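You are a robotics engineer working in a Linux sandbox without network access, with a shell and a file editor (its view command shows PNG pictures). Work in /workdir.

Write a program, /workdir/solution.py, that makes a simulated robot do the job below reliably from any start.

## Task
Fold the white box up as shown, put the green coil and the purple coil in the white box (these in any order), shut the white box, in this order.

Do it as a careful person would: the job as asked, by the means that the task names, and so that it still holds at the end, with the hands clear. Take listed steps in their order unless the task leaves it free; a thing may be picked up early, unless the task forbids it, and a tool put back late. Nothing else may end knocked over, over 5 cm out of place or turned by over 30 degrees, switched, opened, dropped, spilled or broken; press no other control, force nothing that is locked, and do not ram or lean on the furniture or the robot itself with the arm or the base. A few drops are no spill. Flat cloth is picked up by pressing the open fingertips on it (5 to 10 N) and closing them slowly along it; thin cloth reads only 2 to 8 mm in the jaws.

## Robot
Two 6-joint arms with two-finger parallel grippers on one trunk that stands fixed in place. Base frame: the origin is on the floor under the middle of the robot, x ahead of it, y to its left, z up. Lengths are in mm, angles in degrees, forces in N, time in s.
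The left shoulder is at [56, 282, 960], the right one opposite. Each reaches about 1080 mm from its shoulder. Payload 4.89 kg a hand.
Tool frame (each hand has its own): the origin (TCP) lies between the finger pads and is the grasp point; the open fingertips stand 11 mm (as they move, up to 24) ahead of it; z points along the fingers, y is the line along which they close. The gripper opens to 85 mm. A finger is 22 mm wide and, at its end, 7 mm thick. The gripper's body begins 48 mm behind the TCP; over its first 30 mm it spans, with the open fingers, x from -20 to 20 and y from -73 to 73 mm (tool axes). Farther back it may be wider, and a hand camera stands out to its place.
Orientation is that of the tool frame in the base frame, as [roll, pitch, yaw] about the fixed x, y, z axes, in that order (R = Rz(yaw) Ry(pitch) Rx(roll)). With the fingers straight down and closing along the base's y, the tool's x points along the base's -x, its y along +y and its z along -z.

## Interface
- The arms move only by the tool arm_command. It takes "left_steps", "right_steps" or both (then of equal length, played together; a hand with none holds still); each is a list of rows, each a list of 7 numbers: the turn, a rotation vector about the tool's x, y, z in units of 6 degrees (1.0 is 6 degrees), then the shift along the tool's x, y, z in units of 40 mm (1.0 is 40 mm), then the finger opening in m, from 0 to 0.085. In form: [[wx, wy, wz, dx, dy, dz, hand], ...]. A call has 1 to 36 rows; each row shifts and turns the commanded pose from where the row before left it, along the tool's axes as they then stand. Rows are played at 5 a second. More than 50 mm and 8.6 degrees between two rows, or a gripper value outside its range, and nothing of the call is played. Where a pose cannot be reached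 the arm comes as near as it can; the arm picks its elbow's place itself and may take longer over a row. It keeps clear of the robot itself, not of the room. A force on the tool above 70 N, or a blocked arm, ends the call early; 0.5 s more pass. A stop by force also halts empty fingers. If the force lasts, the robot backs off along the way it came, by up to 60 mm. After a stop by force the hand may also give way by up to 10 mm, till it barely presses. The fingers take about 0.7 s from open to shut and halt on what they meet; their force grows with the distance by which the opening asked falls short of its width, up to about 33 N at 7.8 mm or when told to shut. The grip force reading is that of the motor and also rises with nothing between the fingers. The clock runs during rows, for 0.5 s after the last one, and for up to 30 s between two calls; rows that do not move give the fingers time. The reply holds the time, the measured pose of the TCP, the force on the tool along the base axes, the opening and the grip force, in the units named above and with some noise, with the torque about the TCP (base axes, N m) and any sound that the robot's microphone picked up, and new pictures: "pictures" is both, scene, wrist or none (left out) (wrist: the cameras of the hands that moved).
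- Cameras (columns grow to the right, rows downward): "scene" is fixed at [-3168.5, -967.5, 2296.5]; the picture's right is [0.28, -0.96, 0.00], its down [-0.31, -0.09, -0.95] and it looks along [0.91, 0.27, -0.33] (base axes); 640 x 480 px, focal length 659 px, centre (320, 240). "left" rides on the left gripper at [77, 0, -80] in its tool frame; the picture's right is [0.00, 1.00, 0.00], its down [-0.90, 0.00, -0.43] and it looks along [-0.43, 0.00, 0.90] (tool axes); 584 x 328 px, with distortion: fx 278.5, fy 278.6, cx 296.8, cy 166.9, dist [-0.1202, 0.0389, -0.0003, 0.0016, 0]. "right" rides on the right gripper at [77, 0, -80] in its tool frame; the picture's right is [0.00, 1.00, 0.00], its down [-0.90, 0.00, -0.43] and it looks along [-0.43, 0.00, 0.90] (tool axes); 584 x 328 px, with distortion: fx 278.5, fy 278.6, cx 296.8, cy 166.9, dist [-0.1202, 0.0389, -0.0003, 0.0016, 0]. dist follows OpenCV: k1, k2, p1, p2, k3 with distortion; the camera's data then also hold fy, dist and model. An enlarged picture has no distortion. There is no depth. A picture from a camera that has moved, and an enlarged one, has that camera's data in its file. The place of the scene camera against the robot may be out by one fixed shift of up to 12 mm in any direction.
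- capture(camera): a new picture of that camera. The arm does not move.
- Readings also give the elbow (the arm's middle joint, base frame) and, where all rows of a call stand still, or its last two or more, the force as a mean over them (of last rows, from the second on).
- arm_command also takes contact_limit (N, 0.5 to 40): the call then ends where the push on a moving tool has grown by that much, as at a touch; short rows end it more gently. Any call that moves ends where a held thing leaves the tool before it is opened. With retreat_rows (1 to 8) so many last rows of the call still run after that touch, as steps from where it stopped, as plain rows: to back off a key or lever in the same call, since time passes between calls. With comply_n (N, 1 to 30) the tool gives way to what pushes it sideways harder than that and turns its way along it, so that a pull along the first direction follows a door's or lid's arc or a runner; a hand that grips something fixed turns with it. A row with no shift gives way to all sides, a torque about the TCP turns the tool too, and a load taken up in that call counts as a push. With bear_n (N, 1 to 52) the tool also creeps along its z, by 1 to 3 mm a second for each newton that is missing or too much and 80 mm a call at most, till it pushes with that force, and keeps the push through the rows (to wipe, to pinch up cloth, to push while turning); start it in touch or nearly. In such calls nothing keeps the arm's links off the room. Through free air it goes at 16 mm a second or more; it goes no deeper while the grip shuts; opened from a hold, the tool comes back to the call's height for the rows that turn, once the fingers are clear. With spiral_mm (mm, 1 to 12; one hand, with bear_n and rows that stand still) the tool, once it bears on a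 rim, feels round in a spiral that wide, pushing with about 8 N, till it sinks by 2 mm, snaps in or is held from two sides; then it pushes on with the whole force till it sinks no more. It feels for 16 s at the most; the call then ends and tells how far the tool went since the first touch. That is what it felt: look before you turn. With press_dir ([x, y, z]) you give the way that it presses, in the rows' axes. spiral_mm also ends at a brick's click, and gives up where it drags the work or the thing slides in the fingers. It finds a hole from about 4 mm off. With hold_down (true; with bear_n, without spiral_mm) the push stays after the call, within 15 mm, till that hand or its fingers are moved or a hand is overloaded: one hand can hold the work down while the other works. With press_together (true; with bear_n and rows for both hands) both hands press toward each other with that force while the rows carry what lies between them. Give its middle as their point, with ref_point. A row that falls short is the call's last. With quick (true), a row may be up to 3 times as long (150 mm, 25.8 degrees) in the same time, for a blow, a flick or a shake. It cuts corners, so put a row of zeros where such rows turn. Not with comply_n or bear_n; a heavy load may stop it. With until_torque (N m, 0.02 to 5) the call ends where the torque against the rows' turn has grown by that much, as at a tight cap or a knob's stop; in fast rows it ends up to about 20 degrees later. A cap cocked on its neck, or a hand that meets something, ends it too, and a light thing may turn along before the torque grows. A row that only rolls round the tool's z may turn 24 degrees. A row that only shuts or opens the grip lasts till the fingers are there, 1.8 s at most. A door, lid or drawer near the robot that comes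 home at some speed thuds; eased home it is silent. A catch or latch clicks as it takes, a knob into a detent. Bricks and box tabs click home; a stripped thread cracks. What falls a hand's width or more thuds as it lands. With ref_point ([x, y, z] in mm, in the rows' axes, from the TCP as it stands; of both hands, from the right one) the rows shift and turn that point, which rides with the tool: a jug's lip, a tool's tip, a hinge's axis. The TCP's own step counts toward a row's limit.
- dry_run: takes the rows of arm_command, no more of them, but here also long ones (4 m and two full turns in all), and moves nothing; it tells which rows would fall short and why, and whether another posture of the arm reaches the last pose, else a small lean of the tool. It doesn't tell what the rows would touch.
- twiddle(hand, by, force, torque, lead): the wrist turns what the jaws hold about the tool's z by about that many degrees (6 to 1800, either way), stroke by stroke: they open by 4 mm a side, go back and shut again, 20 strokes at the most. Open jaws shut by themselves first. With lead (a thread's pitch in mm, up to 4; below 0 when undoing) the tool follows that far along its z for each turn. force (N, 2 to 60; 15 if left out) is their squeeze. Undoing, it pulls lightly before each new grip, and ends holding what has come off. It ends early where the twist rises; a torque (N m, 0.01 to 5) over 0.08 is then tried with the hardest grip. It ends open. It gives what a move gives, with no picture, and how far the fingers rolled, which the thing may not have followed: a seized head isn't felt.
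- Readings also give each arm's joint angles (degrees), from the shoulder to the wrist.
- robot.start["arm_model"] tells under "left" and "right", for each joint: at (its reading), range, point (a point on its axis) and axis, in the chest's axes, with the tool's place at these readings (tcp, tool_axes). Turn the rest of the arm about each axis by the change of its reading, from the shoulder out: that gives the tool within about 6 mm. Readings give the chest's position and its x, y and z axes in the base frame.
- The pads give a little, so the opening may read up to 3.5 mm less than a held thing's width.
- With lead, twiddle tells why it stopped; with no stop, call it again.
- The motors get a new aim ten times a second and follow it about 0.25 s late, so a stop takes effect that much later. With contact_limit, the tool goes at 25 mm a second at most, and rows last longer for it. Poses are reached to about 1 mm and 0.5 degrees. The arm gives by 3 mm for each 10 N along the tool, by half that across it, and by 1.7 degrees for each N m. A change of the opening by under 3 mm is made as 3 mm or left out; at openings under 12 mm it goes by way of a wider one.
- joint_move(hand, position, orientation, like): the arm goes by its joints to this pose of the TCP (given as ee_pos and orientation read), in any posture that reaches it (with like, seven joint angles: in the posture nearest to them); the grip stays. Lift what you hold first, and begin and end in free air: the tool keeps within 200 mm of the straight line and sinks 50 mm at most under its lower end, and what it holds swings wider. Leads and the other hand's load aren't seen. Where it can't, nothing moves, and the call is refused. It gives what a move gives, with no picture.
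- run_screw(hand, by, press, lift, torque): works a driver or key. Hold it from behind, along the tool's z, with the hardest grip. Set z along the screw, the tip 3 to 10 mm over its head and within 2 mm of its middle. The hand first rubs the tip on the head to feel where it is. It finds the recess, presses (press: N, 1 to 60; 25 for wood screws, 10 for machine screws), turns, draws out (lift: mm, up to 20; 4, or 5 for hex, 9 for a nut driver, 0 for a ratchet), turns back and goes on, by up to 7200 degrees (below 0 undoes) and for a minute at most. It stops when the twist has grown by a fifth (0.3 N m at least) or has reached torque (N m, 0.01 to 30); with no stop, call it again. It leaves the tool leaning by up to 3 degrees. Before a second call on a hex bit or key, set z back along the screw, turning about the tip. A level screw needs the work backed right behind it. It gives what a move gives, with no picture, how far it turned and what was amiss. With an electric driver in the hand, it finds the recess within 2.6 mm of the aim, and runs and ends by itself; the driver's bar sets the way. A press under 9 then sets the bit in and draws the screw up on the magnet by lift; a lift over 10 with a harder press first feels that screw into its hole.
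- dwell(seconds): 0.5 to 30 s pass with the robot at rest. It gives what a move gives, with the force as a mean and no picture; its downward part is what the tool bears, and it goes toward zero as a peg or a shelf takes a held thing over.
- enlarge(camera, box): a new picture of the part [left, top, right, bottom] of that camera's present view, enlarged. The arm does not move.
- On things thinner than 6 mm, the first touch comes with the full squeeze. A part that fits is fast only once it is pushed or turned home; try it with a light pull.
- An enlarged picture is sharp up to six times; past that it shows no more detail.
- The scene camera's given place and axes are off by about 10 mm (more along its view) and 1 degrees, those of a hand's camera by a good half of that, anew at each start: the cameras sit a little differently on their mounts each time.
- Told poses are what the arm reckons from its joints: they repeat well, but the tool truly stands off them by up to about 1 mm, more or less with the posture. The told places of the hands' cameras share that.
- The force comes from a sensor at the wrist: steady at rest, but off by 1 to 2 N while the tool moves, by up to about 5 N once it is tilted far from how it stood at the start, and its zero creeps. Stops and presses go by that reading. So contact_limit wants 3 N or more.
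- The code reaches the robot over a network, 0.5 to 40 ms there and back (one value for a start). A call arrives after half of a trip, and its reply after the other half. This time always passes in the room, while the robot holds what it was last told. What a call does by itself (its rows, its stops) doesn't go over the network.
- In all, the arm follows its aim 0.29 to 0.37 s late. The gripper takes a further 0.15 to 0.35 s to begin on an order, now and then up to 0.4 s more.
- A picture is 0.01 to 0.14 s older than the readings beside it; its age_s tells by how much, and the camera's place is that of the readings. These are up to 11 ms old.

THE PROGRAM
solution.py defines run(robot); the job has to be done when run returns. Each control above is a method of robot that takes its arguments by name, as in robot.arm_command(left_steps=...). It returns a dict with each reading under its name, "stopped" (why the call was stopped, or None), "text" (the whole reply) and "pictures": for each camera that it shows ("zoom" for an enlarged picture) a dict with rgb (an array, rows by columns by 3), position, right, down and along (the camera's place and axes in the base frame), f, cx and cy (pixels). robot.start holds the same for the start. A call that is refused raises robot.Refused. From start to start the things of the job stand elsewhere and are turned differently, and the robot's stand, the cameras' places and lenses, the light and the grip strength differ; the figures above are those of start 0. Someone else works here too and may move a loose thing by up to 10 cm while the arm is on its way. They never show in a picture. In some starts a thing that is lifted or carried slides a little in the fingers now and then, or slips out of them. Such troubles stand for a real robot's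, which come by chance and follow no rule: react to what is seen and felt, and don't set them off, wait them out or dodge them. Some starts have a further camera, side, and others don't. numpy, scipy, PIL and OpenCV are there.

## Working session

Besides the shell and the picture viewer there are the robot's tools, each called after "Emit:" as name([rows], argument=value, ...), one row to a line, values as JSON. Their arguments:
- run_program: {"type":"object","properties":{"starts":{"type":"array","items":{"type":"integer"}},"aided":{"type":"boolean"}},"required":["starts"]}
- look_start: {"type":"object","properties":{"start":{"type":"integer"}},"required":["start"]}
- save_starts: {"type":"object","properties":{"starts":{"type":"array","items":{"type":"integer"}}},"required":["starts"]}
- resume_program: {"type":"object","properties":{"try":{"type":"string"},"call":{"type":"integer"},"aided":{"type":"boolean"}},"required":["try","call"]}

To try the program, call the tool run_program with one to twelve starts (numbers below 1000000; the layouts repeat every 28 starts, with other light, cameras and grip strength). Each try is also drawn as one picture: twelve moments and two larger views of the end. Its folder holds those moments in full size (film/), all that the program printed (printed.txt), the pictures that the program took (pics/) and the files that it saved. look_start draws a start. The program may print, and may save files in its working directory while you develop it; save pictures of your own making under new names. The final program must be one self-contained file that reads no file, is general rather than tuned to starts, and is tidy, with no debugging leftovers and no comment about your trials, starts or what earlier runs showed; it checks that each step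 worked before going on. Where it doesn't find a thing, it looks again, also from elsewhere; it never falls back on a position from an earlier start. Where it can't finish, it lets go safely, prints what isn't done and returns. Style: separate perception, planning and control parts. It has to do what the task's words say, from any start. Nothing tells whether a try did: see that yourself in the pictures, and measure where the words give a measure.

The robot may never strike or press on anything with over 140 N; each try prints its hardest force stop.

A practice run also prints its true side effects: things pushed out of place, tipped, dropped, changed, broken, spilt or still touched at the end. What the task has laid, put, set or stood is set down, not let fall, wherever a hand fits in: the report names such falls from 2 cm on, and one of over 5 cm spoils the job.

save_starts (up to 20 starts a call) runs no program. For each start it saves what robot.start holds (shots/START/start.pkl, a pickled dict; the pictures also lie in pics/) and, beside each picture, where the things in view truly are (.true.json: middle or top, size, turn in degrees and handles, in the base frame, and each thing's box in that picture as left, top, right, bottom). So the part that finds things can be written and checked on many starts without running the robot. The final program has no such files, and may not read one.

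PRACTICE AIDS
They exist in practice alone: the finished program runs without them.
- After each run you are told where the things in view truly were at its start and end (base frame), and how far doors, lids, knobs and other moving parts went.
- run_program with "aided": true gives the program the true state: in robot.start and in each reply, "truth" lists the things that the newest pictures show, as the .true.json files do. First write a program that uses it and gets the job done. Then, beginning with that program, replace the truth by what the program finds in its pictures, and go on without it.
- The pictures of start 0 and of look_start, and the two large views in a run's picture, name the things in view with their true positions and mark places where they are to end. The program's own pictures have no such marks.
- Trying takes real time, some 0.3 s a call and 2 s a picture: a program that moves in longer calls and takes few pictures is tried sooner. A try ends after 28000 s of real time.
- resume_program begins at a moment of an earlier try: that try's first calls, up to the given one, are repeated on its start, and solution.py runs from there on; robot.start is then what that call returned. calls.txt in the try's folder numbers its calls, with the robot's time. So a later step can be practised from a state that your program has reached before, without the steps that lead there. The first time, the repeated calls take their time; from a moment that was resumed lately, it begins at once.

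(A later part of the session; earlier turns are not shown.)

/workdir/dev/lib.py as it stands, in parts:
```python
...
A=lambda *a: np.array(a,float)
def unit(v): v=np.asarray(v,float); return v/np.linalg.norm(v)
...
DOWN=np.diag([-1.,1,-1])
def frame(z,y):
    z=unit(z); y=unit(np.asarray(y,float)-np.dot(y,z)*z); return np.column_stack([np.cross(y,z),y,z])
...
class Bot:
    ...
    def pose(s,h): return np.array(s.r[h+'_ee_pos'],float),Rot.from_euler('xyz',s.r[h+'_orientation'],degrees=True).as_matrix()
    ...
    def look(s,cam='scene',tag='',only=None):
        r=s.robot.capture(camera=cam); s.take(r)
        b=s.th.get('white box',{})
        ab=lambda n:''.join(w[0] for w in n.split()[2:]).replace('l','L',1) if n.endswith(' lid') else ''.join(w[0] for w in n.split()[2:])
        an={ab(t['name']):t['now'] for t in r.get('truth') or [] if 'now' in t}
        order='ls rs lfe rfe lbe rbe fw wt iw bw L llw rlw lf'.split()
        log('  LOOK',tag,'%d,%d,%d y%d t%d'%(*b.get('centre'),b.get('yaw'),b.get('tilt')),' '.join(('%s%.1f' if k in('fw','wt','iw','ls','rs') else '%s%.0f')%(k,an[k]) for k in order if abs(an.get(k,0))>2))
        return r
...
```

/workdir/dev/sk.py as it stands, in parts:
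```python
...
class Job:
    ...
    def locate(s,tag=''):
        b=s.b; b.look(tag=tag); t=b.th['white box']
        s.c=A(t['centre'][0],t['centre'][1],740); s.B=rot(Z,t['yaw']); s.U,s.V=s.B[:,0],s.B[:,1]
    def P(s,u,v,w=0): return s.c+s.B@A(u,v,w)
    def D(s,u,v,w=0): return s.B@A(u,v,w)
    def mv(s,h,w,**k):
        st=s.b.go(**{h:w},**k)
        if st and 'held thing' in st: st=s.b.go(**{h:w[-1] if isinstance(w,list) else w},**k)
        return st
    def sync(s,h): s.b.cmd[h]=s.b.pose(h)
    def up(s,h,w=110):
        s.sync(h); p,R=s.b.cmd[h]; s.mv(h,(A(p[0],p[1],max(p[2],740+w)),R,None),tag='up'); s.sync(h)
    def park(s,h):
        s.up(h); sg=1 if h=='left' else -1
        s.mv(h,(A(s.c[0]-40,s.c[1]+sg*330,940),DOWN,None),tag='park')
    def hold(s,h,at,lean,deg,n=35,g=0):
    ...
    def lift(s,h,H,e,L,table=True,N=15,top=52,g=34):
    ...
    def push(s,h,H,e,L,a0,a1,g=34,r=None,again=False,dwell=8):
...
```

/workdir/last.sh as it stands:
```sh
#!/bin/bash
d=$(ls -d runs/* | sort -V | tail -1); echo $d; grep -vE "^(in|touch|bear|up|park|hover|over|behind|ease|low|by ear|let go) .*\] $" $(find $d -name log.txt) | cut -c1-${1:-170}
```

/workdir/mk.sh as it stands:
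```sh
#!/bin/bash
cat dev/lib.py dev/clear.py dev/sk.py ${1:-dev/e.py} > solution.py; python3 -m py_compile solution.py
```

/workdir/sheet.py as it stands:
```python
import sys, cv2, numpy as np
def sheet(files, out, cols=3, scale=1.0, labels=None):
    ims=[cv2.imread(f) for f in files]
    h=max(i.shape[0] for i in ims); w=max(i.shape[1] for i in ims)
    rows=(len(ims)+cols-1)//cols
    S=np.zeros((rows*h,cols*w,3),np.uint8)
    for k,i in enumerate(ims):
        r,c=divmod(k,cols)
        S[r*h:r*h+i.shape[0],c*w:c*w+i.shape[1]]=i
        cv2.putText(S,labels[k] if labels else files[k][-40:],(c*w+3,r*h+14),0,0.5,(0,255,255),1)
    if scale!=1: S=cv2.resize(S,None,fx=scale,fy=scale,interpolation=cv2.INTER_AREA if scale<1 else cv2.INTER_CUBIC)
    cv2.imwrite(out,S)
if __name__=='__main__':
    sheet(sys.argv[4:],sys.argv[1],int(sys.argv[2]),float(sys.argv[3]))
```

```bash
cd /workdir; ./last.sh 200
```

```text
runs/032_start2
  LOOK  673,80,741 y-1 t0 ls91.9 rs91.8 lfe90 lbe84 rbe84 fw89.6 wt73.1 iw105.7
wig0,-2 t=264 R p[672.2, 7.4, 771.0] e[0.0, 0.0, 0.0] F[-1.0, 10.1, 45.2] o14.5 | oF[-1.2, -1.1, 19.3] 
  LOOK  673,80,741 y-1 t0 ls91.9 rs91.8 lfe90 lbe84 rbe84 fw89.5 wt73.3 iw105.6
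wig0,4 t=266 R p[672.1, 8.2, 770.7] e[0.0, 0.0, 0.0] F[-2.7, -2.0, 45.0] o14.5 | oF[-0.9, -0.5, 19.3] 
  LOOK  673,80,741 y-1 t0 ls91.9 rs91.8 lfe90 lbe84 rbe84 fw89.6 wt73.3 iw105.5
wig0,-2 t=268 R p[672.3, 7.4, 771.2] e[0.0, 0.0, 0.0] F[0.3, 3.2, 43.7] o14.5 | oF[-1.1, -0.7, 19.7] 
  LOOK  673,80,741 y-1 t0 ls91.9 rs91.8 lfe90 lbe84 rbe84 fw89.6 wt73.3 iw105.5
wig2,0 t=270 R p[672.3, 7.6, 771.0] e[0.0, 0.0, 0.0] F[-6.0, 3.8, 43.5] o14.5 | oF[-1.0, -0.8, 19.3] 
  LOOK  673,80,741 y-1 t0 ls91.9 rs91.8 lfe90 lbe84 rbe84 fw89.6 wt73.3 iw105.5
wig-4,0 t=272 R p[672.1, 7.5, 770.7] e[0.0, 0.0, 0.0] F[4.7, 4.0, 44.5] o14.5 | oF[-1.1, -0.8, 19.6] 
  LOOK  673,80,741 y-1 t0 ls91.9 rs91.8 lfe90 lbe84 rbe84 fw89.6 wt73.3 iw105.5
wig2,0 t=274 R p[672.3, 7.7, 771.1] e[0.0, 0.0, 0.0] F[0.3, 4.3, 45.6] o14.5 | oF[-1.0, -0.5, 19.4] 
  LOOK  673,80,741 y-1 t0 ls91.9 rs91.8 lfe90 lbe84 rbe84 fw89.6 wt73.3 iw105.5
wig0,0 t=277 R p[672.2, 6.9, 771.0] e[0.0, 0.0, 0.0] F[0.3, 2.8, 42.9] o9.7 | oF[-1.2, -0.8, 19.9] 
  LOOK  673,80,741 y-1 t0 ls91.7 rs91.7 lfe90 lbe84 rbe84 fw89.8 wt72.8 iw107.4
wig0,3 t=279 R p[672.3, 6.9, 771.0] e[0.0, 0.0, 0.0] F[-2.4, -6.2, 44.9] o9.2 | oF[-1.0, -0.3, 19.7] 
  LOOK  673,80,741 y-1 t0 ls91.7 rs91.7 lfe90 lbe84 rbe84 fw89.8 wt72.5 iw107.6
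wig0,-6 t=281 R p[672.3, 6.8, 771.1] e[0.0, 0.0, 0.0] F[-0.9, 12.4, 43.8] o9.2 | oF[-1.2, -1.3, 19.7] 
  LOOK  673,80,741 y-1 t0 ls91.7 rs91.7 lfe90 lbe84 rbe84 fw89.8 wt72.4 iw107.8
```

```bash
cd /workdir; cat > dev/e.py <<'E'
def run(robot):
    j=Job(robot); j.locate(); s=j; b=j.b; h='right'
    R=b.cmd[h][1]; pd=[float(x) for x in R.T@-Z]; p=b.cmd[h][0]
    for k in range(2):
        s.mv(h,(p+24*Z,R,14),tag='release',hold=4); b.look(); s.sync(h)
        s.mv(h,(p-18*Z,R,14),tag='repress',hold=6,step=4); b.look()
        s.mv(h,(p+4*Z,R,14),tag='release',hold=2); b.look()
        p=b.pose(h)[0]; s.sync(h)
        if b.th['white box wall top']['now']>85: return
        if k==0:
            s.sync('left'); s.mv('left',(b.cmd['left'][0]+14*Z,b.cmd['left'][1],None),tag='leftup',hold=2); b.look()
E
./mk.sh
```

```text
(no output)
```

Emit:
resume_program(try="030_start2", call=144, aided=true)

```text
start 2: the program crashed; ended at 268 s after 7 calls; force stops 0; side effects: strap box inner is still touched; strap box right back ear is still touched; strap box left back ear is still touched; picture: runs/033_start2/film.png
truly, at the start (base frame, mm): white box middle [804.0, 107.0, 741.0], turned -2.0 degrees; coil middle [717.0, -217.0, 752.0], turned 16.0 degrees; white box inside top [804.0, 109.0, 743.0], turned -2.0 degrees; coil middle [910.0, -164.0, 752.0], turned 82.0 degrees; white box left lid wing middle [720.0, 312.0, 741.0], turned to 0.0 degrees (shut 90.0, open 0.0); white box left back ear middle [706.0, 212.0, 741.0], turned to 0.0 degrees (shut 90.0, open 0.0); white box left side middle [702.0, 111.0, 741.0], turned to -0.0 degrees (shut 90.0, open 0.0); white box lid middle [812.0, 306.0, 741.0], turned to 0.0 degrees (shut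 90.0, open 0.0); white box back wall middle [808.0, 209.0, 741.0], turned to -0.0 degrees (shut 90.0, open 0.0); white box lid flap middle [815.0, 398.0, 741.0], turned to 0.0 degrees (shut 90.0, open 0.0); white box left front ear middle [699.0, 8.0, 741.0], turned to -0.0 degrees (shut 90.0, open 0.0); white box right lid wing middle [903.0, 306.0, 741.0], turned to 0.0 degrees (shut 90.0, open 0.0); white box right back ear middle [910.0, 205.0, 741.0], turned to 0.0 degrees (shut 90.0, open 0.0); white box inner wall middle [798.0, -53.0, 741.0], turned to 0.0 degrees (shut 90.0, open 0.0); white box wall top middle [799.0, -24.0, 741.0], turned to -0.0 degrees (shut 90.0, open 0.0)
truly, at the end (base frame, mm): white box middle [673.0, 80.0, 742.0], turned -1.0 degrees; coil middle [717.0, -217.0, 752.0], turned 16.0 degrees; white box inside top [673.0, 82.0, 743.0], turned -1.0 degrees; coil middle [910.0, -164.0, 752.0], turned 82.0 degrees; white box inner wall middle [672.0, 11.0, 770.0], turned to 108.4 degrees (shut 90.0, open 0.0); white box front wall middle [671.0, 4.0, 767.0], turned to 89.8 degrees (shut 90.0, open 0.0); white box left front ear middle [625.0, 8.0, 766.0], turned to 89.6 degrees (shut 90.0, open 0.0); white box right front ear middle [718.0, 6.0, 766.0], turned to 89.6 degrees (shut 90.0, open 0.0); white box left back ear middle [628.0, 158.0, 766.0], turned to 84.2 degrees (shut 90.0, open 0.0); white box right back ear middle [722.0, 156.0, 766.0], turned to 83.8 degrees (shut 90.0, open 0.0); white box back wall middle [676.0, 183.0, 741.0], turned to 0.1 degrees (shut 90.0, open 0.0); white box left side middle [598.0, 82.0, 767.0], turned to 91.9 degrees (shut 90.0, open 0.0); white box right side middle [749.0, 79.0, 767.0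], turned to 91.8 degrees (shut 90.0, open 0.0); white box lid middle [678.0, 280.0, 742.0], turned to -0.0 degrees (shut 90.0, open 0.0); white box left lid wing middle [587.0, 285.0, 742.0], turned to 0.0 degrees (shut 90.0, open 0.0); white box right lid wing middle [770.0, 281.0, 742.0], turned to 0.0 degrees (shut 90.0, open 0.0)
truly, parts that move: white box left lid wing turns from 90 (shut) to 0 (open) degrees: 0 at the start, 0 to 0 on the way, 0 at the end; white box left back ear turns from 90 (shut) to 0 (open) degrees: 0 at the start, 0 to 84.2 on the way, 84.2 at the end; white box left side turns from 90 (shut) to 0 (open) degrees: -0 at the start, -0 to 91.9 on the way, 91.9 at the end; white box lid turns from 90 (shut) to 0 (open) degrees: 0 at the start, 0 to 0 on the way, -0 at the end; white box back wall turns from 90 (shut) to 0 (open) degrees: -0 at the start, -0 to 0.1 on the way, 0.1 at the end; white box lid flap turns from 90 (shut) to 0 (open) degrees: 0 at the start, 0 to 0 on the way, 0 at the end; white box left front ear turns from 90 (shut) to 0 (open) degrees: -0 at the start, -0 to 89.6 on the way, 89.6 at the end; white box right lid wing turns from 90 (shut) to 0 (open) degrees: 0 at the start, 0 to 0 on the way, 0 at the end
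Traceback (most recent call last):
  File "solution.py", line 249, in run
    if b.th['white box wall top']['now']>85: return
       ~~~~^^^^^^^^^^^^^^^^^^^^^^
KeyError: 'white box wall top'
```

```bash
cd /workdir; ./last.sh 200
```

```text
runs/033_start2
  LOOK  673,80,741 y-1 t0 ls91.9 rs91.8 lfe90 rfe90 lbe84 rbe84 fw89.6 iw105.7
release t=263 R p[672.3, 6.3, 774.2] e[0.1, -1.4, -20.8] F[-0.7, 2.1, 1.4] o14.5 | oF[-1.7, -0.9, 20.8] 
  LOOK  673,80,741 y-1 t0 ls91.9 rs91.8 lfe90 rfe90 lbe84 rbe84 fw89.8 iw108.8
repress t=266 R p[671.2, 7.3, 770.2] e[-1.0, -0.4, 17.2] F[-4.5, -4.4, 37.2] o14.5 | oF[-0.9, -0.3, 19.5] 
  LOOK  673,80,741 y-1 t0 ls91.9 rs91.8 lfe90 rfe90 lbe84 rbe84 fw89.7 iw106.6
release t=268 R p[671.3, 7.6, 775.3] e[-0.9, -0.1, 0.3] F[-1.1, 2.2, 0.8] o14.5 | oF[-1.6, -0.1, 20.6] 
  LOOK  673,80,742 y-1 t0 ls91.9 rs91.8 lfe90 rfe90 lbe84 rbe84 fw89.8 iw108.4
```

```bash
cd /workdir; tail -2 runs/033_start2/calls.txt; cat > dev/e.py <<'E'
def run(robot):
    j=Job(robot); j.locate(); s=j; b=j.b; h='right'
    R=b.cmd[h][1]; pd=[float(x) for x in R.T@-Z]; p=b.cmd[h][0]
    s.mv(h,(p-25*Z,R,14),tag='repress',hold=6,step=4); b.look()
    for k in range(4):
        s.sync('left'); s.mv('left',(b.cmd['left'][0]+3.5*Z,b.cmd['left'][1],None),tag='leftup',hold=4); b.look()
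        if 'click' in b.r['text']: return
    s.mv('left',(b.cmd['left'][0],b.cmd['left'][1],85),tag='leftopen',hold=4); b.look()
    for k in range(2):
        s.mv(h,(p,R,14),tag='release',hold=2,step=8); b.look()
        s.mv(h,(p-25*Z,R,14),tag='repress',hold=6,step=4); b.look()
E
./mk.sh
```

```text
150 267.9 s arm_command
151 267.9 s capture
```

Emit:
resume_program(try="033_start2", call=151, aided=true)

```text
start 2: the program ran to its end; ended at 293 s after 22 calls; force stops 0; side effects: strap box front is still touched; strap box roll is still touched; strap box inner is still touched; picture: runs/034_start2/film.png
truly, at the start (base frame, mm): white box middle [804.0, 107.0, 741.0], turned -2.0 degrees; coil middle [717.0, -217.0, 752.0], turned 16.0 degrees; white box inside top [804.0, 109.0, 743.0], turned -2.0 degrees; coil middle [910.0, -164.0, 752.0], turned 82.0 degrees; white box left lid wing middle [720.0, 312.0, 741.0], turned to 0.0 degrees (shut 90.0, open 0.0); white box left back ear middle [706.0, 212.0, 741.0], turned to 0.0 degrees (shut 90.0, open 0.0); white box left side middle [702.0, 111.0, 741.0], turned to -0.0 degrees (shut 90.0, open 0.0); white box lid middle [812.0, 306.0, 741.0], turned to 0.0 degrees (shut 90.0, open 0.0); white box back wall middle [808.0, 209.0, 741.0], turned to -0.0 degrees (shut 90.0, open 0.0); white box lid flap middle [815.0, 398.0, 741.0], turned to 0.0 degrees (shut 90.0, open 0.0); white box left front ear middle [699.0, 8.0, 741.0], turned to -0.0 degrees (shut 90.0, open 0.0); white box right lid wing middle [903.0, 306.0, 741.0], turned to 0.0 degrees (shut 90.0, open 0.0); white box right back ear middle [910.0, 205.0, 741.0], turned to 0.0 degrees (shut 90.0, open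 0.0); white box inner wall middle [798.0, -53.0, 741.0], turned to 0.0 degrees (shut 90.0, open 0.0); white box wall top middle [799.0, -24.0, 741.0], turned to -0.0 degrees (shut 90.0, open 0.0)
truly, at the end (base frame, mm): white box middle [674.0, 81.0, 742.0], turned -1.0 degrees; white box inside top [674.0, 83.0, 743.0], turned -1.0 degrees; coil middle [910.0, -164.0, 752.0], turned 82.0 degrees; white box inner wall middle [672.0, 13.0, 770.0], turned to 107.8 degrees (shut 90.0, open 0.0); white box front wall middle [672.0, 4.0, 767.0], turned to 89.6 degrees (shut 90.0, open 0.0); white box left front ear middle [626.0, 9.0, 766.0], turned to 89.6 degrees (shut 90.0, open 0.0); white box right front ear middle [719.0, 6.0, 767.0], turned to 89.6 degrees (shut 90.0, open 0.0); white box left back ear middle [629.0, 158.0, 766.0], turned to 83.7 degrees (shut 90.0, open 0.0); white box right back ear middle [724.0, 156.0, 767.0], turned to 83.2 degrees (shut 90.0, open 0.0); white box back wall middle [677.0, 183.0, 742.0], turned to -0.0 degrees (shut 90.0, open 0.0); white box left side middle [598.0, 83.0, 767.0], turned to 91.6 degrees (shut 90.0, open 0.0); white box right side middle [750.0, 79.0, 767.0], turned to 91.0 degrees (shut 90.0, open 0.0); white box lid middle [679.0, 280.0, 741.0], turned to 0.0 degrees (shut 90.0, open 0.0); white box left lid wing middle [588.0, 286.0, 742.0], turned to 0.0 degrees (shut 90.0, open 0.0); white box right lid wing middle [771.0, 281.0, 742.0], turned to 0.0 degrees (shut 90.0, open 0.0); white box lid flap middle [682.0, 372.0, 742.0], turned to 0.0 degrees (shut 90.0, open 0.0)
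truly, parts that move: white box left lid wing turns from 90 (shut) to 0 (open) degrees: 0 at the start, 0 to 0 on the way, 0 at the end; white box left back ear turns from 90 (shut) to 0 (open) degrees: 0 at the start, 0 to 84.5 on the way, 83.7 at the end; white box left side turns from 90 (shut) to 0 (open) degrees: -0 at the start, -0 to 91.9 on the way, 91.6 at the end; white box lid turns from 90 (shut) to 0 (open) degrees: 0 at the start, 0 to 1.8 on the way, 0 at the end; white box back wall turns from 90 (shut) to 0 (open) degrees: -0 at the start, -0 to 1.9 on the way, -0 at the end; white box lid flap turns from 90 (shut) to 0 (open) degrees: 0 at the start, 0 to 0 on the way, 0 at the end; white box left front ear turns from 90 (shut) to 0 (open) degrees: -0 at the start, -0 to 89.6 on the way, 89.6 at the end; white box right lid wing turns from 90 (shut) to 0 (open) degrees: 0 at the start, 0 to 0 on the way, 0 at the end
```

```bash
cd /workdir; ./last.sh 200
```

```text
runs/034_start2
  LOOK  673,80,742 y-1 t0 ls91.9 rs91.8 lfe90 rfe90 lbe84 rbe84 fw89.8 iw108.5
repress t=271 R p[671.4, 8.4, 769.7] e[0.0, 0.7, 19.3] F[-3.3, -1.0, 42.0] o14.5 | oF[-0.8, -0.1, 19.3] 
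  LOOK  673,80,741 y-1 t0 ls91.9 rs91.8 lfe90 rfe90 lbe84 rbe84 fw89.6 iw106.2
leftup t=273 L p[672.9, 156.2, 802.9] e[-0.8, -0.1, -3.6] F[-1.7, 0.5, 13.8] o80.0 | oF[-3.3, -1.6, 42.2] 
  LOOK  673,80,741 y-1 t0 ls91.8 rs91.8 lfe90 rfe90 lbe84 rbe84 fw89.6 iw105.8
leftup t=275 L p[672.8, 156.6, 803.4] e[-0.1, 0.4, -3.0] F[-0.2, -0.3, 6.7] o79.1 | oF[-3.8, -1.3, 42.3] 
  LOOK  673,80,741 y-1 t0 ls91.8 rs91.7 lfe90 rfe90 lbe84 rbe83 fw89.6 iw105.7
leftup t=276 L p[672.7, 156.7, 803.9] e[0.0, 0.0, 0.0] F[-0.6, 0.3, 1.8] o78.4 | oF[-2.6, 1.2, 4.9] stopped in row 3 (left hand): the held thing left the tool; the comman
leftup t=278 L p[672.3, 156.8, 806.5] e[-0.5, 0.2, -0.4] F[0.2, 0.1, 0.4] o78.4 | oF[-1.7, 2.1, 4.8] 
  LOOK  674,80,741 y-1 t0 ls91.7 rs91.7 lfe90 rfe90 lbe84 rbe83 fw89.7 iw108.5
leftup t=280 L p[672.9, 156.6, 810.0] e[0.6, -0.2, 0.0] F[0.6, 0.2, 0.5] o78.0 | oF[-1.3, 1.9, 5.0] 
  LOOK  674,80,741 y-1 t0 ls91.7 rs91.7 lfe90 rfe90 lbe84 rbe83 fw89.8 iw108.8
leftopen t=282 L p[672.8, 156.6, 810.0] e[0.5, -0.2, 0.0] F[0.5, 0.1, 0.6] o85.1 | oF[-1.2, 2.4, 4.7] 
  LOOK  674,80,741 y-1 t0 ls91.7 rs91.7 lfe90 rfe90 lbe84 rbe83 fw89.8 iw108.9
release t=285 R p[671.9, 8.4, 794.9] e[0.5, 0.7, 19.5] F[-0.5, 2.0, 0.3] o14.5 | oF[0.6, 0.1, 0.3] 
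  LOOK  674,80,741 y-1 t0 ls91.7 rs91.7 lfe90 rfe90 lbe84 rbe83 fw89.8 iw109.1
repress t=288 R p[671.7, 8.9, 770.9] e[0.3, 1.2, 20.5] F[-0.3, 1.5, 3.7] o14.5 | oF[0.6, 0.0, 0.4] 
  LOOK  674,81,741 y-1 t0 ls91.7 rs91.7 lfe90 rfe90 lbe84 rbe83 fw89.8 iw109.3
release t=290 R p[672.3, 8.6, 794.5] e[0.9, 0.9, 19.1] F[-1.3, 1.9, -0.1] o14.7 | oF[0.5, 0.4, 0.6] 
  LOOK  674,79,757 y-1 t5 ls91.6 rs91.0 lfe90 rfe90 lbe84 rbe83 fw89.5 iw107.4
repress t=293 R p[671.7, 9.5, 771.6] e[0.3, 1.8, 21.2] F[-1.0, 1.2, 4.7] o14.7 | oF[0.6, 0.1, 0.2] 
  LOOK  674,81,742 y-1 t0 ls91.6 rs91.0 lfe90 rfe90 lbe84 rbe83 fw89.6 iw107.8
```

```bash
cd /workdir; cat dev/top.py | head -12; cat >> dev/sk.py <<'E'
    def view(s,h,target,along,dist,xdir):
        along=unit(along); xd=unit(xdir-np.dot(xdir,along)*along)
        C=np.column_stack([xd,np.cross(along,xd),along]); a=unit([-.43,0,.9]); Ct=np.column_stack([unit([.9,0,.43]),Y,a])
        R=C@Ct.T; return (target-along*dist-R@A(77,0,-80),R,85)
    def zoom(s,h,P,half,name):
        c=s.robot.capture(camera=h)['pictures'][h]; d=P-A(*c['position']); x,y,z=d@A(*c['right']),d@A(*c['down']),d@A(*c['along'])
        r2=(x*x+y*y)/z/z; k=1-.12*r2+.039*r2*r2
        u,v=c['cx']+c['f']*x/z*k,c['cy']+c['f']*y/z*k; w=c['f']*half/z
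        im=s.robot.enlarge(camera=h,box=[float(max(0,u-w)),float(max(0,v-w*.7)),float(min(583,u+w)),float(min(327,v+w*.7))])['pictures']['zoom']['rgb']
        cv2.imwrite(name+'.png',im[...,::-1])
E
cat > dev/e.py <<'E'
def run(robot):
    j=Job(robot); j.locate(); s=j; b=j.b; h='left'
    for k in('left','right'): s.mv(k,b.cmd[k]+(85 if k=='left' else 30,),hold=3); s.up(k,130)
    s.park('right')
    s.mv(h,s.view(h,s.P(0,-70,45),s.D(0,-1,-1.1),210,s.V+Z),tag='view',hold=2)
    s.zoom(h,s.P(-68,-72,50),20,'z0');s.zoom(h,s.P(68,-72,50),20,'z1');s.zoom(h,s.P(-42,-70,5),30,'z2');s.zoom(h,s.P(42,-70,5),30,'z3')
E
./mk.sh; tail -1 runs/031_start2/calls.txt
```

```text
import cv2, json, numpy as np, pickle
def proj(c,P):
    d=P-np.array(c['position']); x=d@c['right'];y=d@c['down'];z=d@c['along']
    bad=z<10; z=np.where(bad,1,z)
    x=x/z;y=y/z
    if 'dist' in c:
        k1,k2,p1,p2,k3=c['dist'];r=x*x+y*y;s=1+k1*r+k2*r*r
        x,y=x*s+2*p1*x*y+p2*(r+2*x*x),y*s+p1*(r+2*y*y)+2*p2*x*y
        bad|=r>3
    return np.where(bad,-1,x*c['f']+c['cx']),y*c.get('fy',c['f'])+c['cy']
if __name__=='__main__':
    T=[]
168 301.4 s capture
```

Emit:
resume_program(try="030_start2", call=156, aided=true)

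```text
start 2: the program ran to its end; ended at 289 s after 16 calls; force stops 0; side effects: none; picture: runs/035_start2/film.png
truly, at the start (base frame, mm): white box middle [804.0, 107.0, 741.0], turned -2.0 degrees; coil middle [717.0, -217.0, 752.0], turned 16.0 degrees; white box inside top [804.0, 109.0, 743.0], turned -2.0 degrees; coil middle [910.0, -164.0, 752.0], turned 82.0 degrees; white box left lid wing middle [720.0, 312.0, 741.0], turned to 0.0 degrees (shut 90.0, open 0.0); white box left back ear middle [706.0, 212.0, 741.0], turned to 0.0 degrees (shut 90.0, open 0.0); white box left side middle [702.0, 111.0, 741.0], turned to -0.0 degrees (shut 90.0, open 0.0); white box lid middle [812.0, 306.0, 741.0], turned to 0.0 degrees (shut 90.0, open 0.0); white box back wall middle [808.0, 209.0, 741.0], turned to -0.0 degrees (shut 90.0, open 0.0); white box lid flap middle [815.0, 398.0, 741.0], turned to 0.0 degrees (shut 90.0, open 0.0); white box left front ear middle [699.0, 8.0, 741.0], turned to -0.0 degrees (shut 90.0, open 0.0); white box right lid wing middle [903.0, 306.0, 741.0], turned to 0.0 degrees (shut 90.0, open 0.0); white box right back ear middle [910.0, 205.0, 741.0], turned to 0.0 degrees (shut 90.0, open 0.0); white box inner wall middle [798.0, -53.0, 741.0], turned to 0.0 degrees (shut 90.0, open 0.0); white box wall top middle [799.0, -24.0, 741.0], turned to -0.0 degrees (shut 90.0, open 0.0)
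truly, at the end (base frame, mm): white box middle [673.0, 80.0, 742.0], turned -1.0 degrees; coil middle [717.0, -217.0, 752.0], turned 16.0 degrees; white box inside top [673.0, 82.0, 743.0], turned -1.0 degrees; coil middle [910.0, -164.0, 752.0], turned 82.0 degrees; white box wall top middle [671.0, 7.0, 794.0], turned to 69.8 degrees (shut 90.0, open 0.0); white box inner wall middle [672.0, 11.0, 770.0], turned to 109.0 degrees (shut 90.0, open 0.0); white box front wall middle [671.0, 4.0, 767.0], turned to 89.8 degrees (shut 90.0, open 0.0); white box right front ear middle [718.0, 6.0, 766.0], turned to 89.6 degrees (shut 90.0, open 0.0); white box right side middle [749.0, 78.0, 767.0], turned to 91.7 degrees (shut 90.0, open 0.0); white box left side middle [597.0, 82.0, 767.0], turned to 91.7 degrees (shut 90.0, open 0.0); white box left back ear middle [628.0, 158.0, 766.0], turned to 83.6 degrees (shut 90.0, open 0.0); white box right back ear middle [722.0, 156.0, 766.0], turned to 83.2 degrees (shut 90.0, open 0.0); white box back wall middle [675.0, 182.0, 742.0], turned to -0.0 degrees (shut 90.0, open 0.0); white box lid middle [678.0, 279.0, 741.0], turned to 0.0 degrees (shut 90.0, open 0.0); white box right lid wing middle [769.0, 281.0, 742.0], turned to 0.0 degrees (shut 90.0, open 0.0); white box left lid wing middle [586.0, 285.0, 742.0], turned to 0.0 degrees (shut 90.0, open 0.0)
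truly, parts that move: white box left lid wing turns from 90 (shut) to 0 (open) degrees: 0 at the start, 0 to 0 on the way, 0 at the end; white box left back ear turns from 90 (shut) to 0 (open) degrees: 0 at the start, 0 to 84.1 on the way, 83.6 at the end; white box left side turns from 90 (shut) to 0 (open) degrees: -0 at the start, -0 to 91.9 on the way, 91.7 at the end; white box lid turns from 90 (shut) to 0 (open) degrees: 0 at the start, 0 to 0 on the way, 0 at the end; white box back wall turns from 90 (shut) to 0 (open) degrees: -0 at the start, -0 to 0.1 on the way, -0 at the end; white box lid flap turns from 90 (shut) to 0 (open) degrees: 0 at the start, 0 to 0 on the way, 0 at the end; white box left front ear turns from 90 (shut) to 0 (open) degrees: -0 at the start, -0 to 89.6 on the way, 89.6 at the end; white box right lid wing turns from 90 (shut) to 0 (open) degrees: 0 at the start, 0 to 0 on the way, 0 at the end
```

```bash
cd /workdir; ./last.sh 200; d=$(ls -d runs/* | sort -V | tail -1); python3 sheet.py /tmp/s.png 2 1 $d/z?.png
```

```text
runs/035_start2
  LOOK  673,80,742 y-1 t0 ls91.7 rs91.7 lfe90 rfe90 lbe84 rbe83 fw89.8 iw109.0
 t=279 L p[673.1, 156.6, 860.6] e[0.0, 0.0, 0.0] F[0.2, 0.3, 0.1] o85.1 | oF[-0.9, 2.4, 1.1] 
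 t=282 R p[669.2, 8.4, 849.7] e[-0.8, 0.0, 1.0] F[-0.9, 2.4, 0.7] o29.9 | oF[0.3, 0.2, 0.1] 
view t=288 L p[672.3, 54.5, 886.1] e[-0.3, 0.0, 0.2] F[0.4, 0.2, -0.4] o85.1 | oF[0.1, 0.6, 0.0] 
```

View /tmp/s.png

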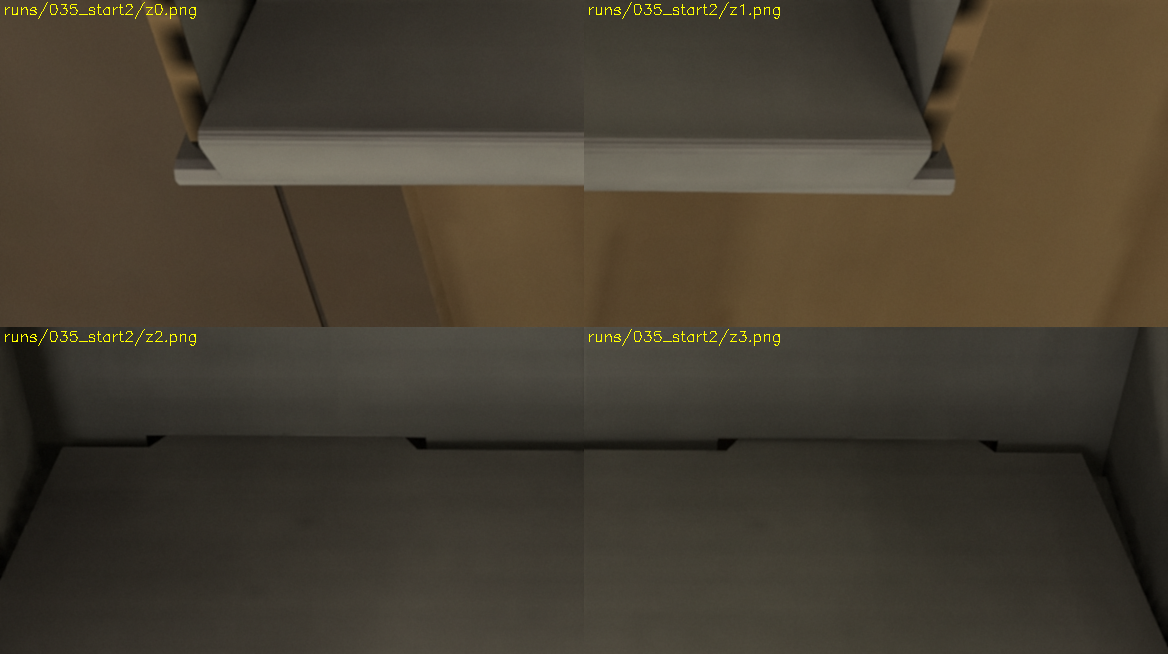

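```bash
cd /workdir; tail -1 runs/035_start2/calls.txt; cat > dev/e.py <<'E'
def run(robot):
    j=Job(robot); j.locate(); s=j; b=j.b; h='left'
    R=frame(-Z,s.U); R=R if R[:,0]@s.V>0 else frame(-Z,-s.U)
    at=lambda w:(s.P(0,-68,w)-R@A(0,0,24.5),R,0)
    s.mv(h,[at(90),at(60)],hold=4,tag='o')
    for w in (52,48,44,40,36,32,28):
        s.mv(h,at(w),hold=4,tag='p%d'%w,step=2); b.look('left')
        if 'click' in b.r['text']: break
    s.mv(h,at(100),hold=4,tag='up'); b.look('left')
E
./mk.sh
```

```text
172 288.9 s enlarge
```

Emit:
resume_program(try="035_start2", call=172, aided=true)

```text
start 2: the program ran to its end; ended at 306 s after 16 calls; force stops 0; side effects: none; picture: runs/036_start2/film.png
truly, at the start (base frame, mm): white box middle [804.0, 107.0, 741.0], turned -2.0 degrees; coil middle [717.0, -217.0, 752.0], turned 16.0 degrees; white box inside top [804.0, 109.0, 743.0], turned -2.0 degrees; coil middle [910.0, -164.0, 752.0], turned 82.0 degrees; white box left lid wing middle [720.0, 312.0, 741.0], turned to 0.0 degrees (shut 90.0, open 0.0); white box left back ear middle [706.0, 212.0, 741.0], turned to 0.0 degrees (shut 90.0, open 0.0); white box left side middle [702.0, 111.0, 741.0], turned to -0.0 degrees (shut 90.0, open 0.0); white box lid middle [812.0, 306.0, 741.0], turned to 0.0 degrees (shut 90.0, open 0.0); white box back wall middle [808.0, 209.0, 741.0], turned to -0.0 degrees (shut 90.0, open 0.0); white box lid flap middle [815.0, 398.0, 741.0], turned to 0.0 degrees (shut 90.0, open 0.0); white box left front ear middle [699.0, 8.0, 741.0], turned to -0.0 degrees (shut 90.0, open 0.0); white box right lid wing middle [903.0, 306.0, 741.0], turned to 0.0 degrees (shut 90.0, open 0.0); white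 box right back ear middle [910.0, 205.0, 741.0], turned to 0.0 degrees (shut 90.0, open 0.0); white box inner wall middle [798.0, -53.0, 741.0], turned to 0.0 degrees (shut 90.0, open 0.0); white box wall top middle [799.0, -24.0, 741.0], turned to -0.0 degrees (shut 90.0, open 0.0)
truly, at the end (base frame, mm): white box middle [674.0, 80.0, 742.0], turned -1.0 degrees; coil middle [717.0, -217.0, 752.0], turned 16.0 degrees; white box inside top [674.0, 81.0, 743.0], turned -1.0 degrees; coil middle [910.0, -164.0, 752.0], turned 82.0 degrees; white box wall top middle [672.0, 6.0, 792.0], turned to 93.0 degrees (shut 90.0, open 0.0); white box inner wall middle [672.0, 10.0, 767.0], turned to 86.2 degrees (shut 90.0, open 0.0); white box front wall middle [672.0, 3.0, 767.0], turned to 89.5 degrees (shut 90.0, open 0.0); white box right front ear middle [719.0, 5.0, 766.0], turned to 89.6 degrees (shut 90.0, open 0.0); white box left side middle [598.0, 82.0, 767.0], turned to 91.4 degrees (shut 90.0, open 0.0); white box right side middle [750.0, 78.0, 767.0], turned to 91.3 degrees (shut 90.0, open 0.0); white box left back ear middle [628.0, 157.0, 766.0], turned to 83.6 degrees (shut 90.0, open 0.0); white box right back ear middle [723.0, 155.0, 766.0], turned to 83.2 degrees (shut 90.0, open 0.0); white box back wall middle [676.0, 182.0, 742.0], turned to -0.1 degrees (shut 90.0, open 0.0); white box lid middle [679.0, 279.0, 741.0], turned to 0.0 degrees (shut 90.0, open 0.0); white box left lid wing middle [588.0, 284.0, 742.0], turned to 0.0 degrees (shut 90.0, open 0.0); white box right lid wing middle [770.0, 280.0, 742.0], turned to 0.0 degrees (shut 90.0, open 0.0)
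truly, parts that move: white box left lid wing turns from 90 (shut) to 0 (open) degrees: 0 at the start, 0 to 0 on the way, 0 at the end; white box left back ear turns from 90 (shut) to 0 (open) degrees: 0 at the start, 0 to 83.6 on the way, 83.6 at the end; white box left side turns from 90 (shut) to 0 (open) degrees: -0 at the start, -0 to 91.7 on the way, 91.4 at the end; white box lid turns from 90 (shut) to 0 (open) degrees: 0 at the start, -0.5 to 0 on the way, 0 at the end; white box back wall turns from 90 (shut) to 0 (open) degrees: -0 at the start, -1.7 to -0 on the way, -0.1 at the end; white box lid flap turns from 90 (shut) to 0 (open) degrees: 0 at the start, 0 to 0 on the way, 0 at the end; white box left front ear turns from 90 (shut) to 0 (open) degrees: -0 at the start, -0 to 89.6 on the way, 89.6 at the end; white box right lid wing turns from 90 (shut) to 0 (open) degrees: 0 at the start, 0 to 0 on the way, 0 at the end
```

```bash
cd /workdir; ./last.sh 200
```

```text
runs/036_start2
  LOOK  673,80,742 y-1 t0 ls91.7 rs91.7 lfe90 rfe90 lbe84 rbe83 fw89.8 wt69.8 iw109.0
o t=291 L p[671.7, 12.0, 824.2] e[-0.1, -0.0, -0.3] F[0.5, 0.4, 0.5] o0.0 | oF[0.4, -0.3, 0.2] 
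p52 t=294 L p[671.7, 12.2, 820.9] e[-0.1, 0.2, 4.4] F[-2.1, 1.7, 10.8] o0.0 | oF[0.4, 0.1, 0.3] 
  LOOK  673,80,742 y-1 t0 ls91.7 rs91.7 rfe90 lbe84 rbe83 fw89.8 wt69.6 iw109.1
p48 t=296 L p[671.8, 12.2, 820.7] e[-0.0, 0.2, 8.2] F[-3.5, 2.6, 17.0] o0.0 | oF[0.5, 0.2, 0.0] 
  LOOK  673,80,742 y-1 t0 ls91.7 rs91.7 rfe90 lbe84 rbe83 fw89.7 wt70.5 iw108.3
p44 t=298 L p[672.0, 11.9, 820.5] e[0.2, -0.1, 12.0] F[-5.2, 3.6, 25.0] o0.0 | oF[0.2, 0.2, -0.1] 
  LOOK  674,80,742 y-1 t0 ls91.7 rs91.7 rfe90 lbe84 rbe83 fw89.6 wt71.7 iw107.1
p40 t=299 L p[672.4, 11.8, 820.2] e[0.6, -0.2, 15.7] F[-4.8, 4.2, 32.8] o0.0 | oF[0.0, -0.2, 0.5] 
  LOOK  674,80,742 y-1 t0 ls91.7 rs91.7 rfe90 lbe84 rbe83 fw89.6 wt72.5 iw106.3
p36 t=301 L p[672.7, 11.4, 820.1] e[0.9, -0.6, 19.6] F[-6.6, 5.0, 40.9] o0.0 | oF[0.4, 0.1, 0.2] 
  LOOK  674,80,742 y-1 t0 ls91.7 rs91.7 rfe90 lbe84 rbe83 fw89.5 wt73.2 iw105.7
p32 t=303 L p[673.1, 10.8, 818.0] e[1.3, -1.2, 21.5] F[-8.5, 2.6, 44.4] o0.0 | oF[0.2, 0.0, 0.2]  heard=click, click
  LOOK  675,79,743 y-1 t1 ls91.4 rs91.3 rfe90 lbe84 rbe83 fw89.5 wt94.3 iw86.2
  LOOK  674,80,742 y-1 t0 ls91.4 rs91.3 rfe90 lbe84 rbe83 fw89.5 wt93.0 iw86.2
```

```bash
cd /workdir
tail -1 runs/036_start2/calls.txt; cat > dev/e.py <<'E'
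def run(robot):
    j=Job(robot); j.locate(); s=j; b=j.b; h='left'
    s.up(h,150); s.mv(h,(s.P(0,330,150),DOWN,34),tag='away')
    s.mv('right',(s.P(0,0,170),DOWN,0),tag='in')
    s.hold('right',s.P(0,150,3),-s.V,30)
    s.lift(h,s.P(0,270.5,0),s.V,42.5); b.look()
    s.push(h,s.P(0,270.5,0),s.V,42.5,20,168); s.up(h,90); b.look()
    s.lift(h,s.P(72,225,0),s.U,43); b.look()
    s.push(h,s.P(72,225,0),s.U,43,20,165); s.up(h,90); b.look()
    s.lift(h,s.P(-72,225,0),-s.U,43,table=False); b.look()
    s.push(h,s.P(-72,225,0),-s.U,43,20,165); s.up(h,90); b.look()
E
./mk.sh
```

```text
188 305.5 s capture
```

Emit:
resume_program(try="036_start2", call=188, aided=true)

```text
start 2: the program ran to its end; ended at 336 s after 17 calls; force stops 0; side effects: strap box lid is still touched; strap box flap is still touched; picture: runs/037_start2/film.png
truly, at the start (base frame, mm): white box middle [804.0, 107.0, 741.0], turned -2.0 degrees; coil middle [717.0, -217.0, 752.0], turned 16.0 degrees; white box inside top [804.0, 109.0, 743.0], turned -2.0 degrees; coil middle [910.0, -164.0, 752.0], turned 82.0 degrees; white box left lid wing middle [720.0, 312.0, 741.0], turned to 0.0 degrees (shut 90.0, open 0.0); white box left back ear middle [706.0, 212.0, 741.0], turned to 0.0 degrees (shut 90.0, open 0.0); white box left side middle [702.0, 111.0, 741.0], turned to -0.0 degrees (shut 90.0, open 0.0); white box lid middle [812.0, 306.0, 741.0], turned to 0.0 degrees (shut 90.0, open 0.0); white box back wall middle [808.0, 209.0, 741.0], turned to -0.0 degrees (shut 90.0, open 0.0); white box lid flap middle [815.0, 398.0, 741.0], turned to 0.0 degrees (shut 90.0, open 0.0); white box left front ear middle [699.0, 8.0, 741.0], turned to -0.0 degrees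 (shut 90.0, open 0.0); white box right lid wing middle [903.0, 306.0, 741.0], turned to 0.0 degrees (shut 90.0, open 0.0); white box right back ear middle [910.0, 205.0, 741.0], turned to 0.0 degrees (shut 90.0, open 0.0); white box inner wall middle [798.0, -53.0, 741.0], turned to 0.0 degrees (shut 90.0, open 0.0); white box wall top middle [799.0, -24.0, 741.0], turned to -0.0 degrees (shut 90.0, open 0.0)
truly, at the end (base frame, mm): white box middle [674.0, 80.0, 742.0], turned -1.0 degrees; white box inside top [674.0, 81.0, 743.0], turned -1.0 degrees; coil middle [910.0, -164.0, 752.0], turned 82.0 degrees; white box lid flap middle [682.0, 371.0, 745.0], turned to 9.4 degrees (shut 90.0, open 0.0); white box back wall middle [677.0, 182.0, 741.0], turned to -0.0 degrees (shut 90.0, open 0.0); white box lid middle [679.0, 279.0, 741.0], turned to 0.1 degrees (shut 90.0, open 0.0); white box left back ear middle [629.0, 157.0, 766.0], turned to 83.6 degrees (shut 90.0, open 0.0); white box right back ear middle [724.0, 155.0, 766.0], turned to 83.2 degrees (shut 90.0, open 0.0); white box left lid wing middle [588.0, 284.0, 742.0], turned to 0.2 degrees (shut 90.0, open 0.0); white box right lid wing middle [771.0, 280.0, 742.0], turned to 0.1 degrees (shut 90.0, open 0.0); white box left side middle [598.0, 82.0, 767.0], turned to 91.4 degrees (shut 90.0, open 0.0); white box right side middle [750.0, 78.0, 767.0], turned to 91.3 degrees (shut 90.0, open 0.0); white box inner wall middle [672.0, 10.0, 767.0], turned to 86.2 degrees (shut 90.0, open 0.0); white box wall top middle [672.0, 6.0, 792.0], turned to 93.0 degrees (shut 90.0, open 0.0); white box front wall middle [672.0, 3.0, 767.0], turned to 89.5 degrees (shut 90.0, open 0.0); leaflet middle [1068.0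, 89.0, 873.0], turned -92.0 degrees
truly, parts that move: white box left lid wing turns from 90 (shut) to 0 (open) degrees: 0 at the start, 0 to 0.2 on the way, 0.2 at the end; white box left back ear turns from 90 (shut) to 0 (open) degrees: 0 at the start, 0 to 83.6 on the way, 83.6 at the end; white box left side turns from 90 (shut) to 0 (open) degrees: -0 at the start, -0 to 91.7 on the way, 91.4 at the end; white box lid turns from 90 (shut) to 0 (open) degrees: 0 at the start, -0.5 to 0.1 on the way, 0.1 at the end; white box back wall turns from 90 (shut) to 0 (open) degrees: -0 at the start, -1.7 to -0 on the way, -0 at the end; white box lid flap turns from 90 (shut) to 0 (open) degrees: 0 at the start, 0 to 51.4 on the way, 9.4 at the end; white box left front ear turns from 90 (shut) to 0 (open) degrees: -0 at the start, -0 to -0 on the way, -0 at the end; white box right lid wing turns from 90 (shut) to 0 (open) degrees: 0 at the start, 0 to 0.1 on the way, 0.1 at the end
```

```bash
cd /workdir; ./last.sh 200
```

```text
runs/037_start2
  LOOK  674,80,742 y-1 t0 ls91.4 rs91.3 lbe84 rbe83 fw89.5 wt93.0 iw86.2
away t=310 L p[679.4, 410.2, 889.8] e[-0.4, 0.3, -0.2] F[0.0, 0.2, 0.4] o34.0 | oF[0.2, -0.1, 0.1] 
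touch t=325 L p[678.9, 385.7, 765.9] e[0.0, 0.0, 0.0] F[0.1, 0.6, 1.3] o34.0 | oF[-9.5, -6.5, 34.4] stopped in row 6 (left hand): the force on the tool changed by as much
lift t=333 L p[678.4, 360.2, 798.7] e[0.0, 3.9, 4.2] F[-3.1, 11.8, 9.2] o36.1 | oF[-8.7, -6.5, 33.9] 
  LOOK  674,80,742 y-1 t0 ls91.4 rs91.3 lbe84 fw89.5 wt93.0 iw86.2 lf23
   !! gap -6 miss 0 push
```

```bash
cd /workdir; cat > dev/e.py <<'E'
def run(robot):
    j=Job(robot); j.locate(); s=j; b=j.b; h='left'
    s.up(h,150); s.mv(h,(s.P(0,330,150),DOWN,34),tag='away')
    s.mv('right',(s.P(0,0,170),DOWN,0),tag='in')
    s.hold('right',s.P(-40,142,3),A(-1,-1,0),28)
    s.lift(h,s.P(25,270.5,0),s.V,42.5); b.look()
    s.push(h,s.P(25,270.5,0),s.V,42.5,10,168); s.up(h,90); b.look()
    s.lift(h,s.P(72,225,0),s.U,43); b.look()
    s.push(h,s.P(72,225,0),s.U,43,10,165); s.up(h,90); b.look()
    s.mv(h,(s.P(-100,260,120),DOWN,34),tag='away')
    s.hold('right',s.P(30,142,3),A(0,-1,0),20)
    s.lift(h,s.P(-72,228,0),-s.U,43,table=False); b.look()
    s.push(h,s.P(-72,228,0),-s.U,43,10,165); s.up(h,90); b.look()
E
./mk.sh
```

```text
(no output)
```

Emit:
resume_program(try="036_start2", call=188, aided=true)

```text
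start 2: the program ran to its end; ended at 446 s after 65 calls; force stops 0; side effects: strap box lid is still touched; strap box right back ear is still touched; picture: runs/038_start2/film.png
truly, at the start (base frame, mm): white box middle [804.0, 107.0, 741.0], turned -2.0 degrees; coil middle [717.0, -217.0, 752.0], turned 16.0 degrees; white box inside top [804.0, 109.0, 743.0], turned -2.0 degrees; coil middle [910.0, -164.0, 752.0], turned 82.0 degrees; white box left lid wing middle [720.0, 312.0, 741.0], turned to 0.0 degrees (shut 90.0, open 0.0); white box left back ear middle [706.0, 212.0, 741.0], turned to 0.0 degrees (shut 90.0, open 0.0); white box left side middle [702.0, 111.0, 741.0], turned to -0.0 degrees (shut 90.0, open 0.0); white box lid middle [812.0, 306.0, 741.0], turned to 0.0 degrees (shut 90.0, open 0.0); white box back wall middle [808.0, 209.0, 741.0], turned to -0.0 degrees (shut 90.0, open 0.0); white box lid flap middle [815.0, 398.0, 741.0], turned to 0.0 degrees (shut 90.0, open 0.0); white box left front ear middle [699.0, 8.0, 741.0], turned to -0.0 degrees (shut 90.0, open 0.0); white box right lid wing middle [903.0, 306.0, 741.0], turned to 0.0 degrees (shut 90.0, open 0.0); white box right back ear middle [910.0, 205.0, 741.0], turned to 0.0 degrees (shut 90.0, open 0.0); white box inner wall middle [798.0, -53.0, 741.0], turned to 0.0 degrees (shut 90.0, open 0.0); white box wall top middle [799.0, -24.0, 741.0], turned to -0.0 degrees (shut 90.0, open 0.0)
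truly, at the end (base frame, mm): white box middle [676.0, 81.0, 742.0], turned -2.0 degrees; white box inside top [677.0, 83.0, 743.0], turned -2.0 degrees; coil middle [910.0, -164.0, 752.0], turned 82.0 degrees; white box back wall middle [681.0, 183.0, 741.0], turned to -0.1 degrees (shut 90.0, open 0.0); white box right back ear middle [727.0, 154.0, 766.0], turned to 87.5 degrees (shut 90.0, open 0.0); white box lid middle [685.0, 280.0, 741.0], turned to 0.1 degrees (shut 90.0, open 0.0); white box right lid wing middle [754.0, 280.0, 761.0], turned to 97.6 degrees (shut 90.0, open 0.0); white box left lid wing middle [594.0, 287.0, 746.0], turned to 14.8 degrees (shut 90.0, open 0.0); white box left back ear middle [632.0, 160.0, 766.0], turned to 83.6 degrees (shut 90.0, open 0.0); white box lid flap middle [688.0, 349.0, 762.0], turned to 96.4 degrees (shut 90.0, open 0.0); white box right side middle [752.0, 78.0, 767.0], turned to 91.5 degrees (shut 90.0, open 0.0); white box left side middle [601.0, 84.0, 767.0], turned to 91.4 degrees (shut 90.0, open 0.0); white box inner wall middle [673.0, 12.0, 767.0], turned to 86.3 degrees (shut 90.0, open 0.0); white box wall top middle [673.0, 8.0, 792.0], turned to 92.9 degrees (shut 90.0, open 0.0); white box front wall middle [673.0, 4.0, 767.0], turned to 89.5 degrees (shut 90.0, open 0.0); leaflet middle [1068.0, 89.0, 873.0], turned -92.0 degrees
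truly, parts that move: white box left lid wing turns from 90 (shut) to 0 (open) degrees: 0 at the start, 0 to 53.9 on the way, 14.8 at the end; white box left back ear turns from 90 (shut) to 0 (open) degrees: 0 at the start, 0 to 83.6 on the way, 83.6 at the end; white box left side turns from 90 (shut) to 0 (open) degrees: -0 at the start, -0 to 91.4 on the way, 91.4 at the end; white box lid turns from 90 (shut) to 0 (open) degrees: 0 at the start, 0 to 0.1 on the way, 0.1 at the end; white box back wall turns from 90 (shut) to 0 (open) degrees: -0 at the start, -0.1 to -0 on the way, -0.1 at the end; white box lid flap turns from 90 (shut) to 0 (open) degrees: 0 at the start, 0 to 166.8 on the way, 96.4 at the end; white box left front ear turns from 90 (shut) to 0 (open) degrees: -0 at the start, -0 to -0 on the way, -0 at the end; white box right lid wing turns from 90 (shut) to 0 (open) degrees: 0 at the start, 0 to 163.7 on the way, 97.6 at the end
```

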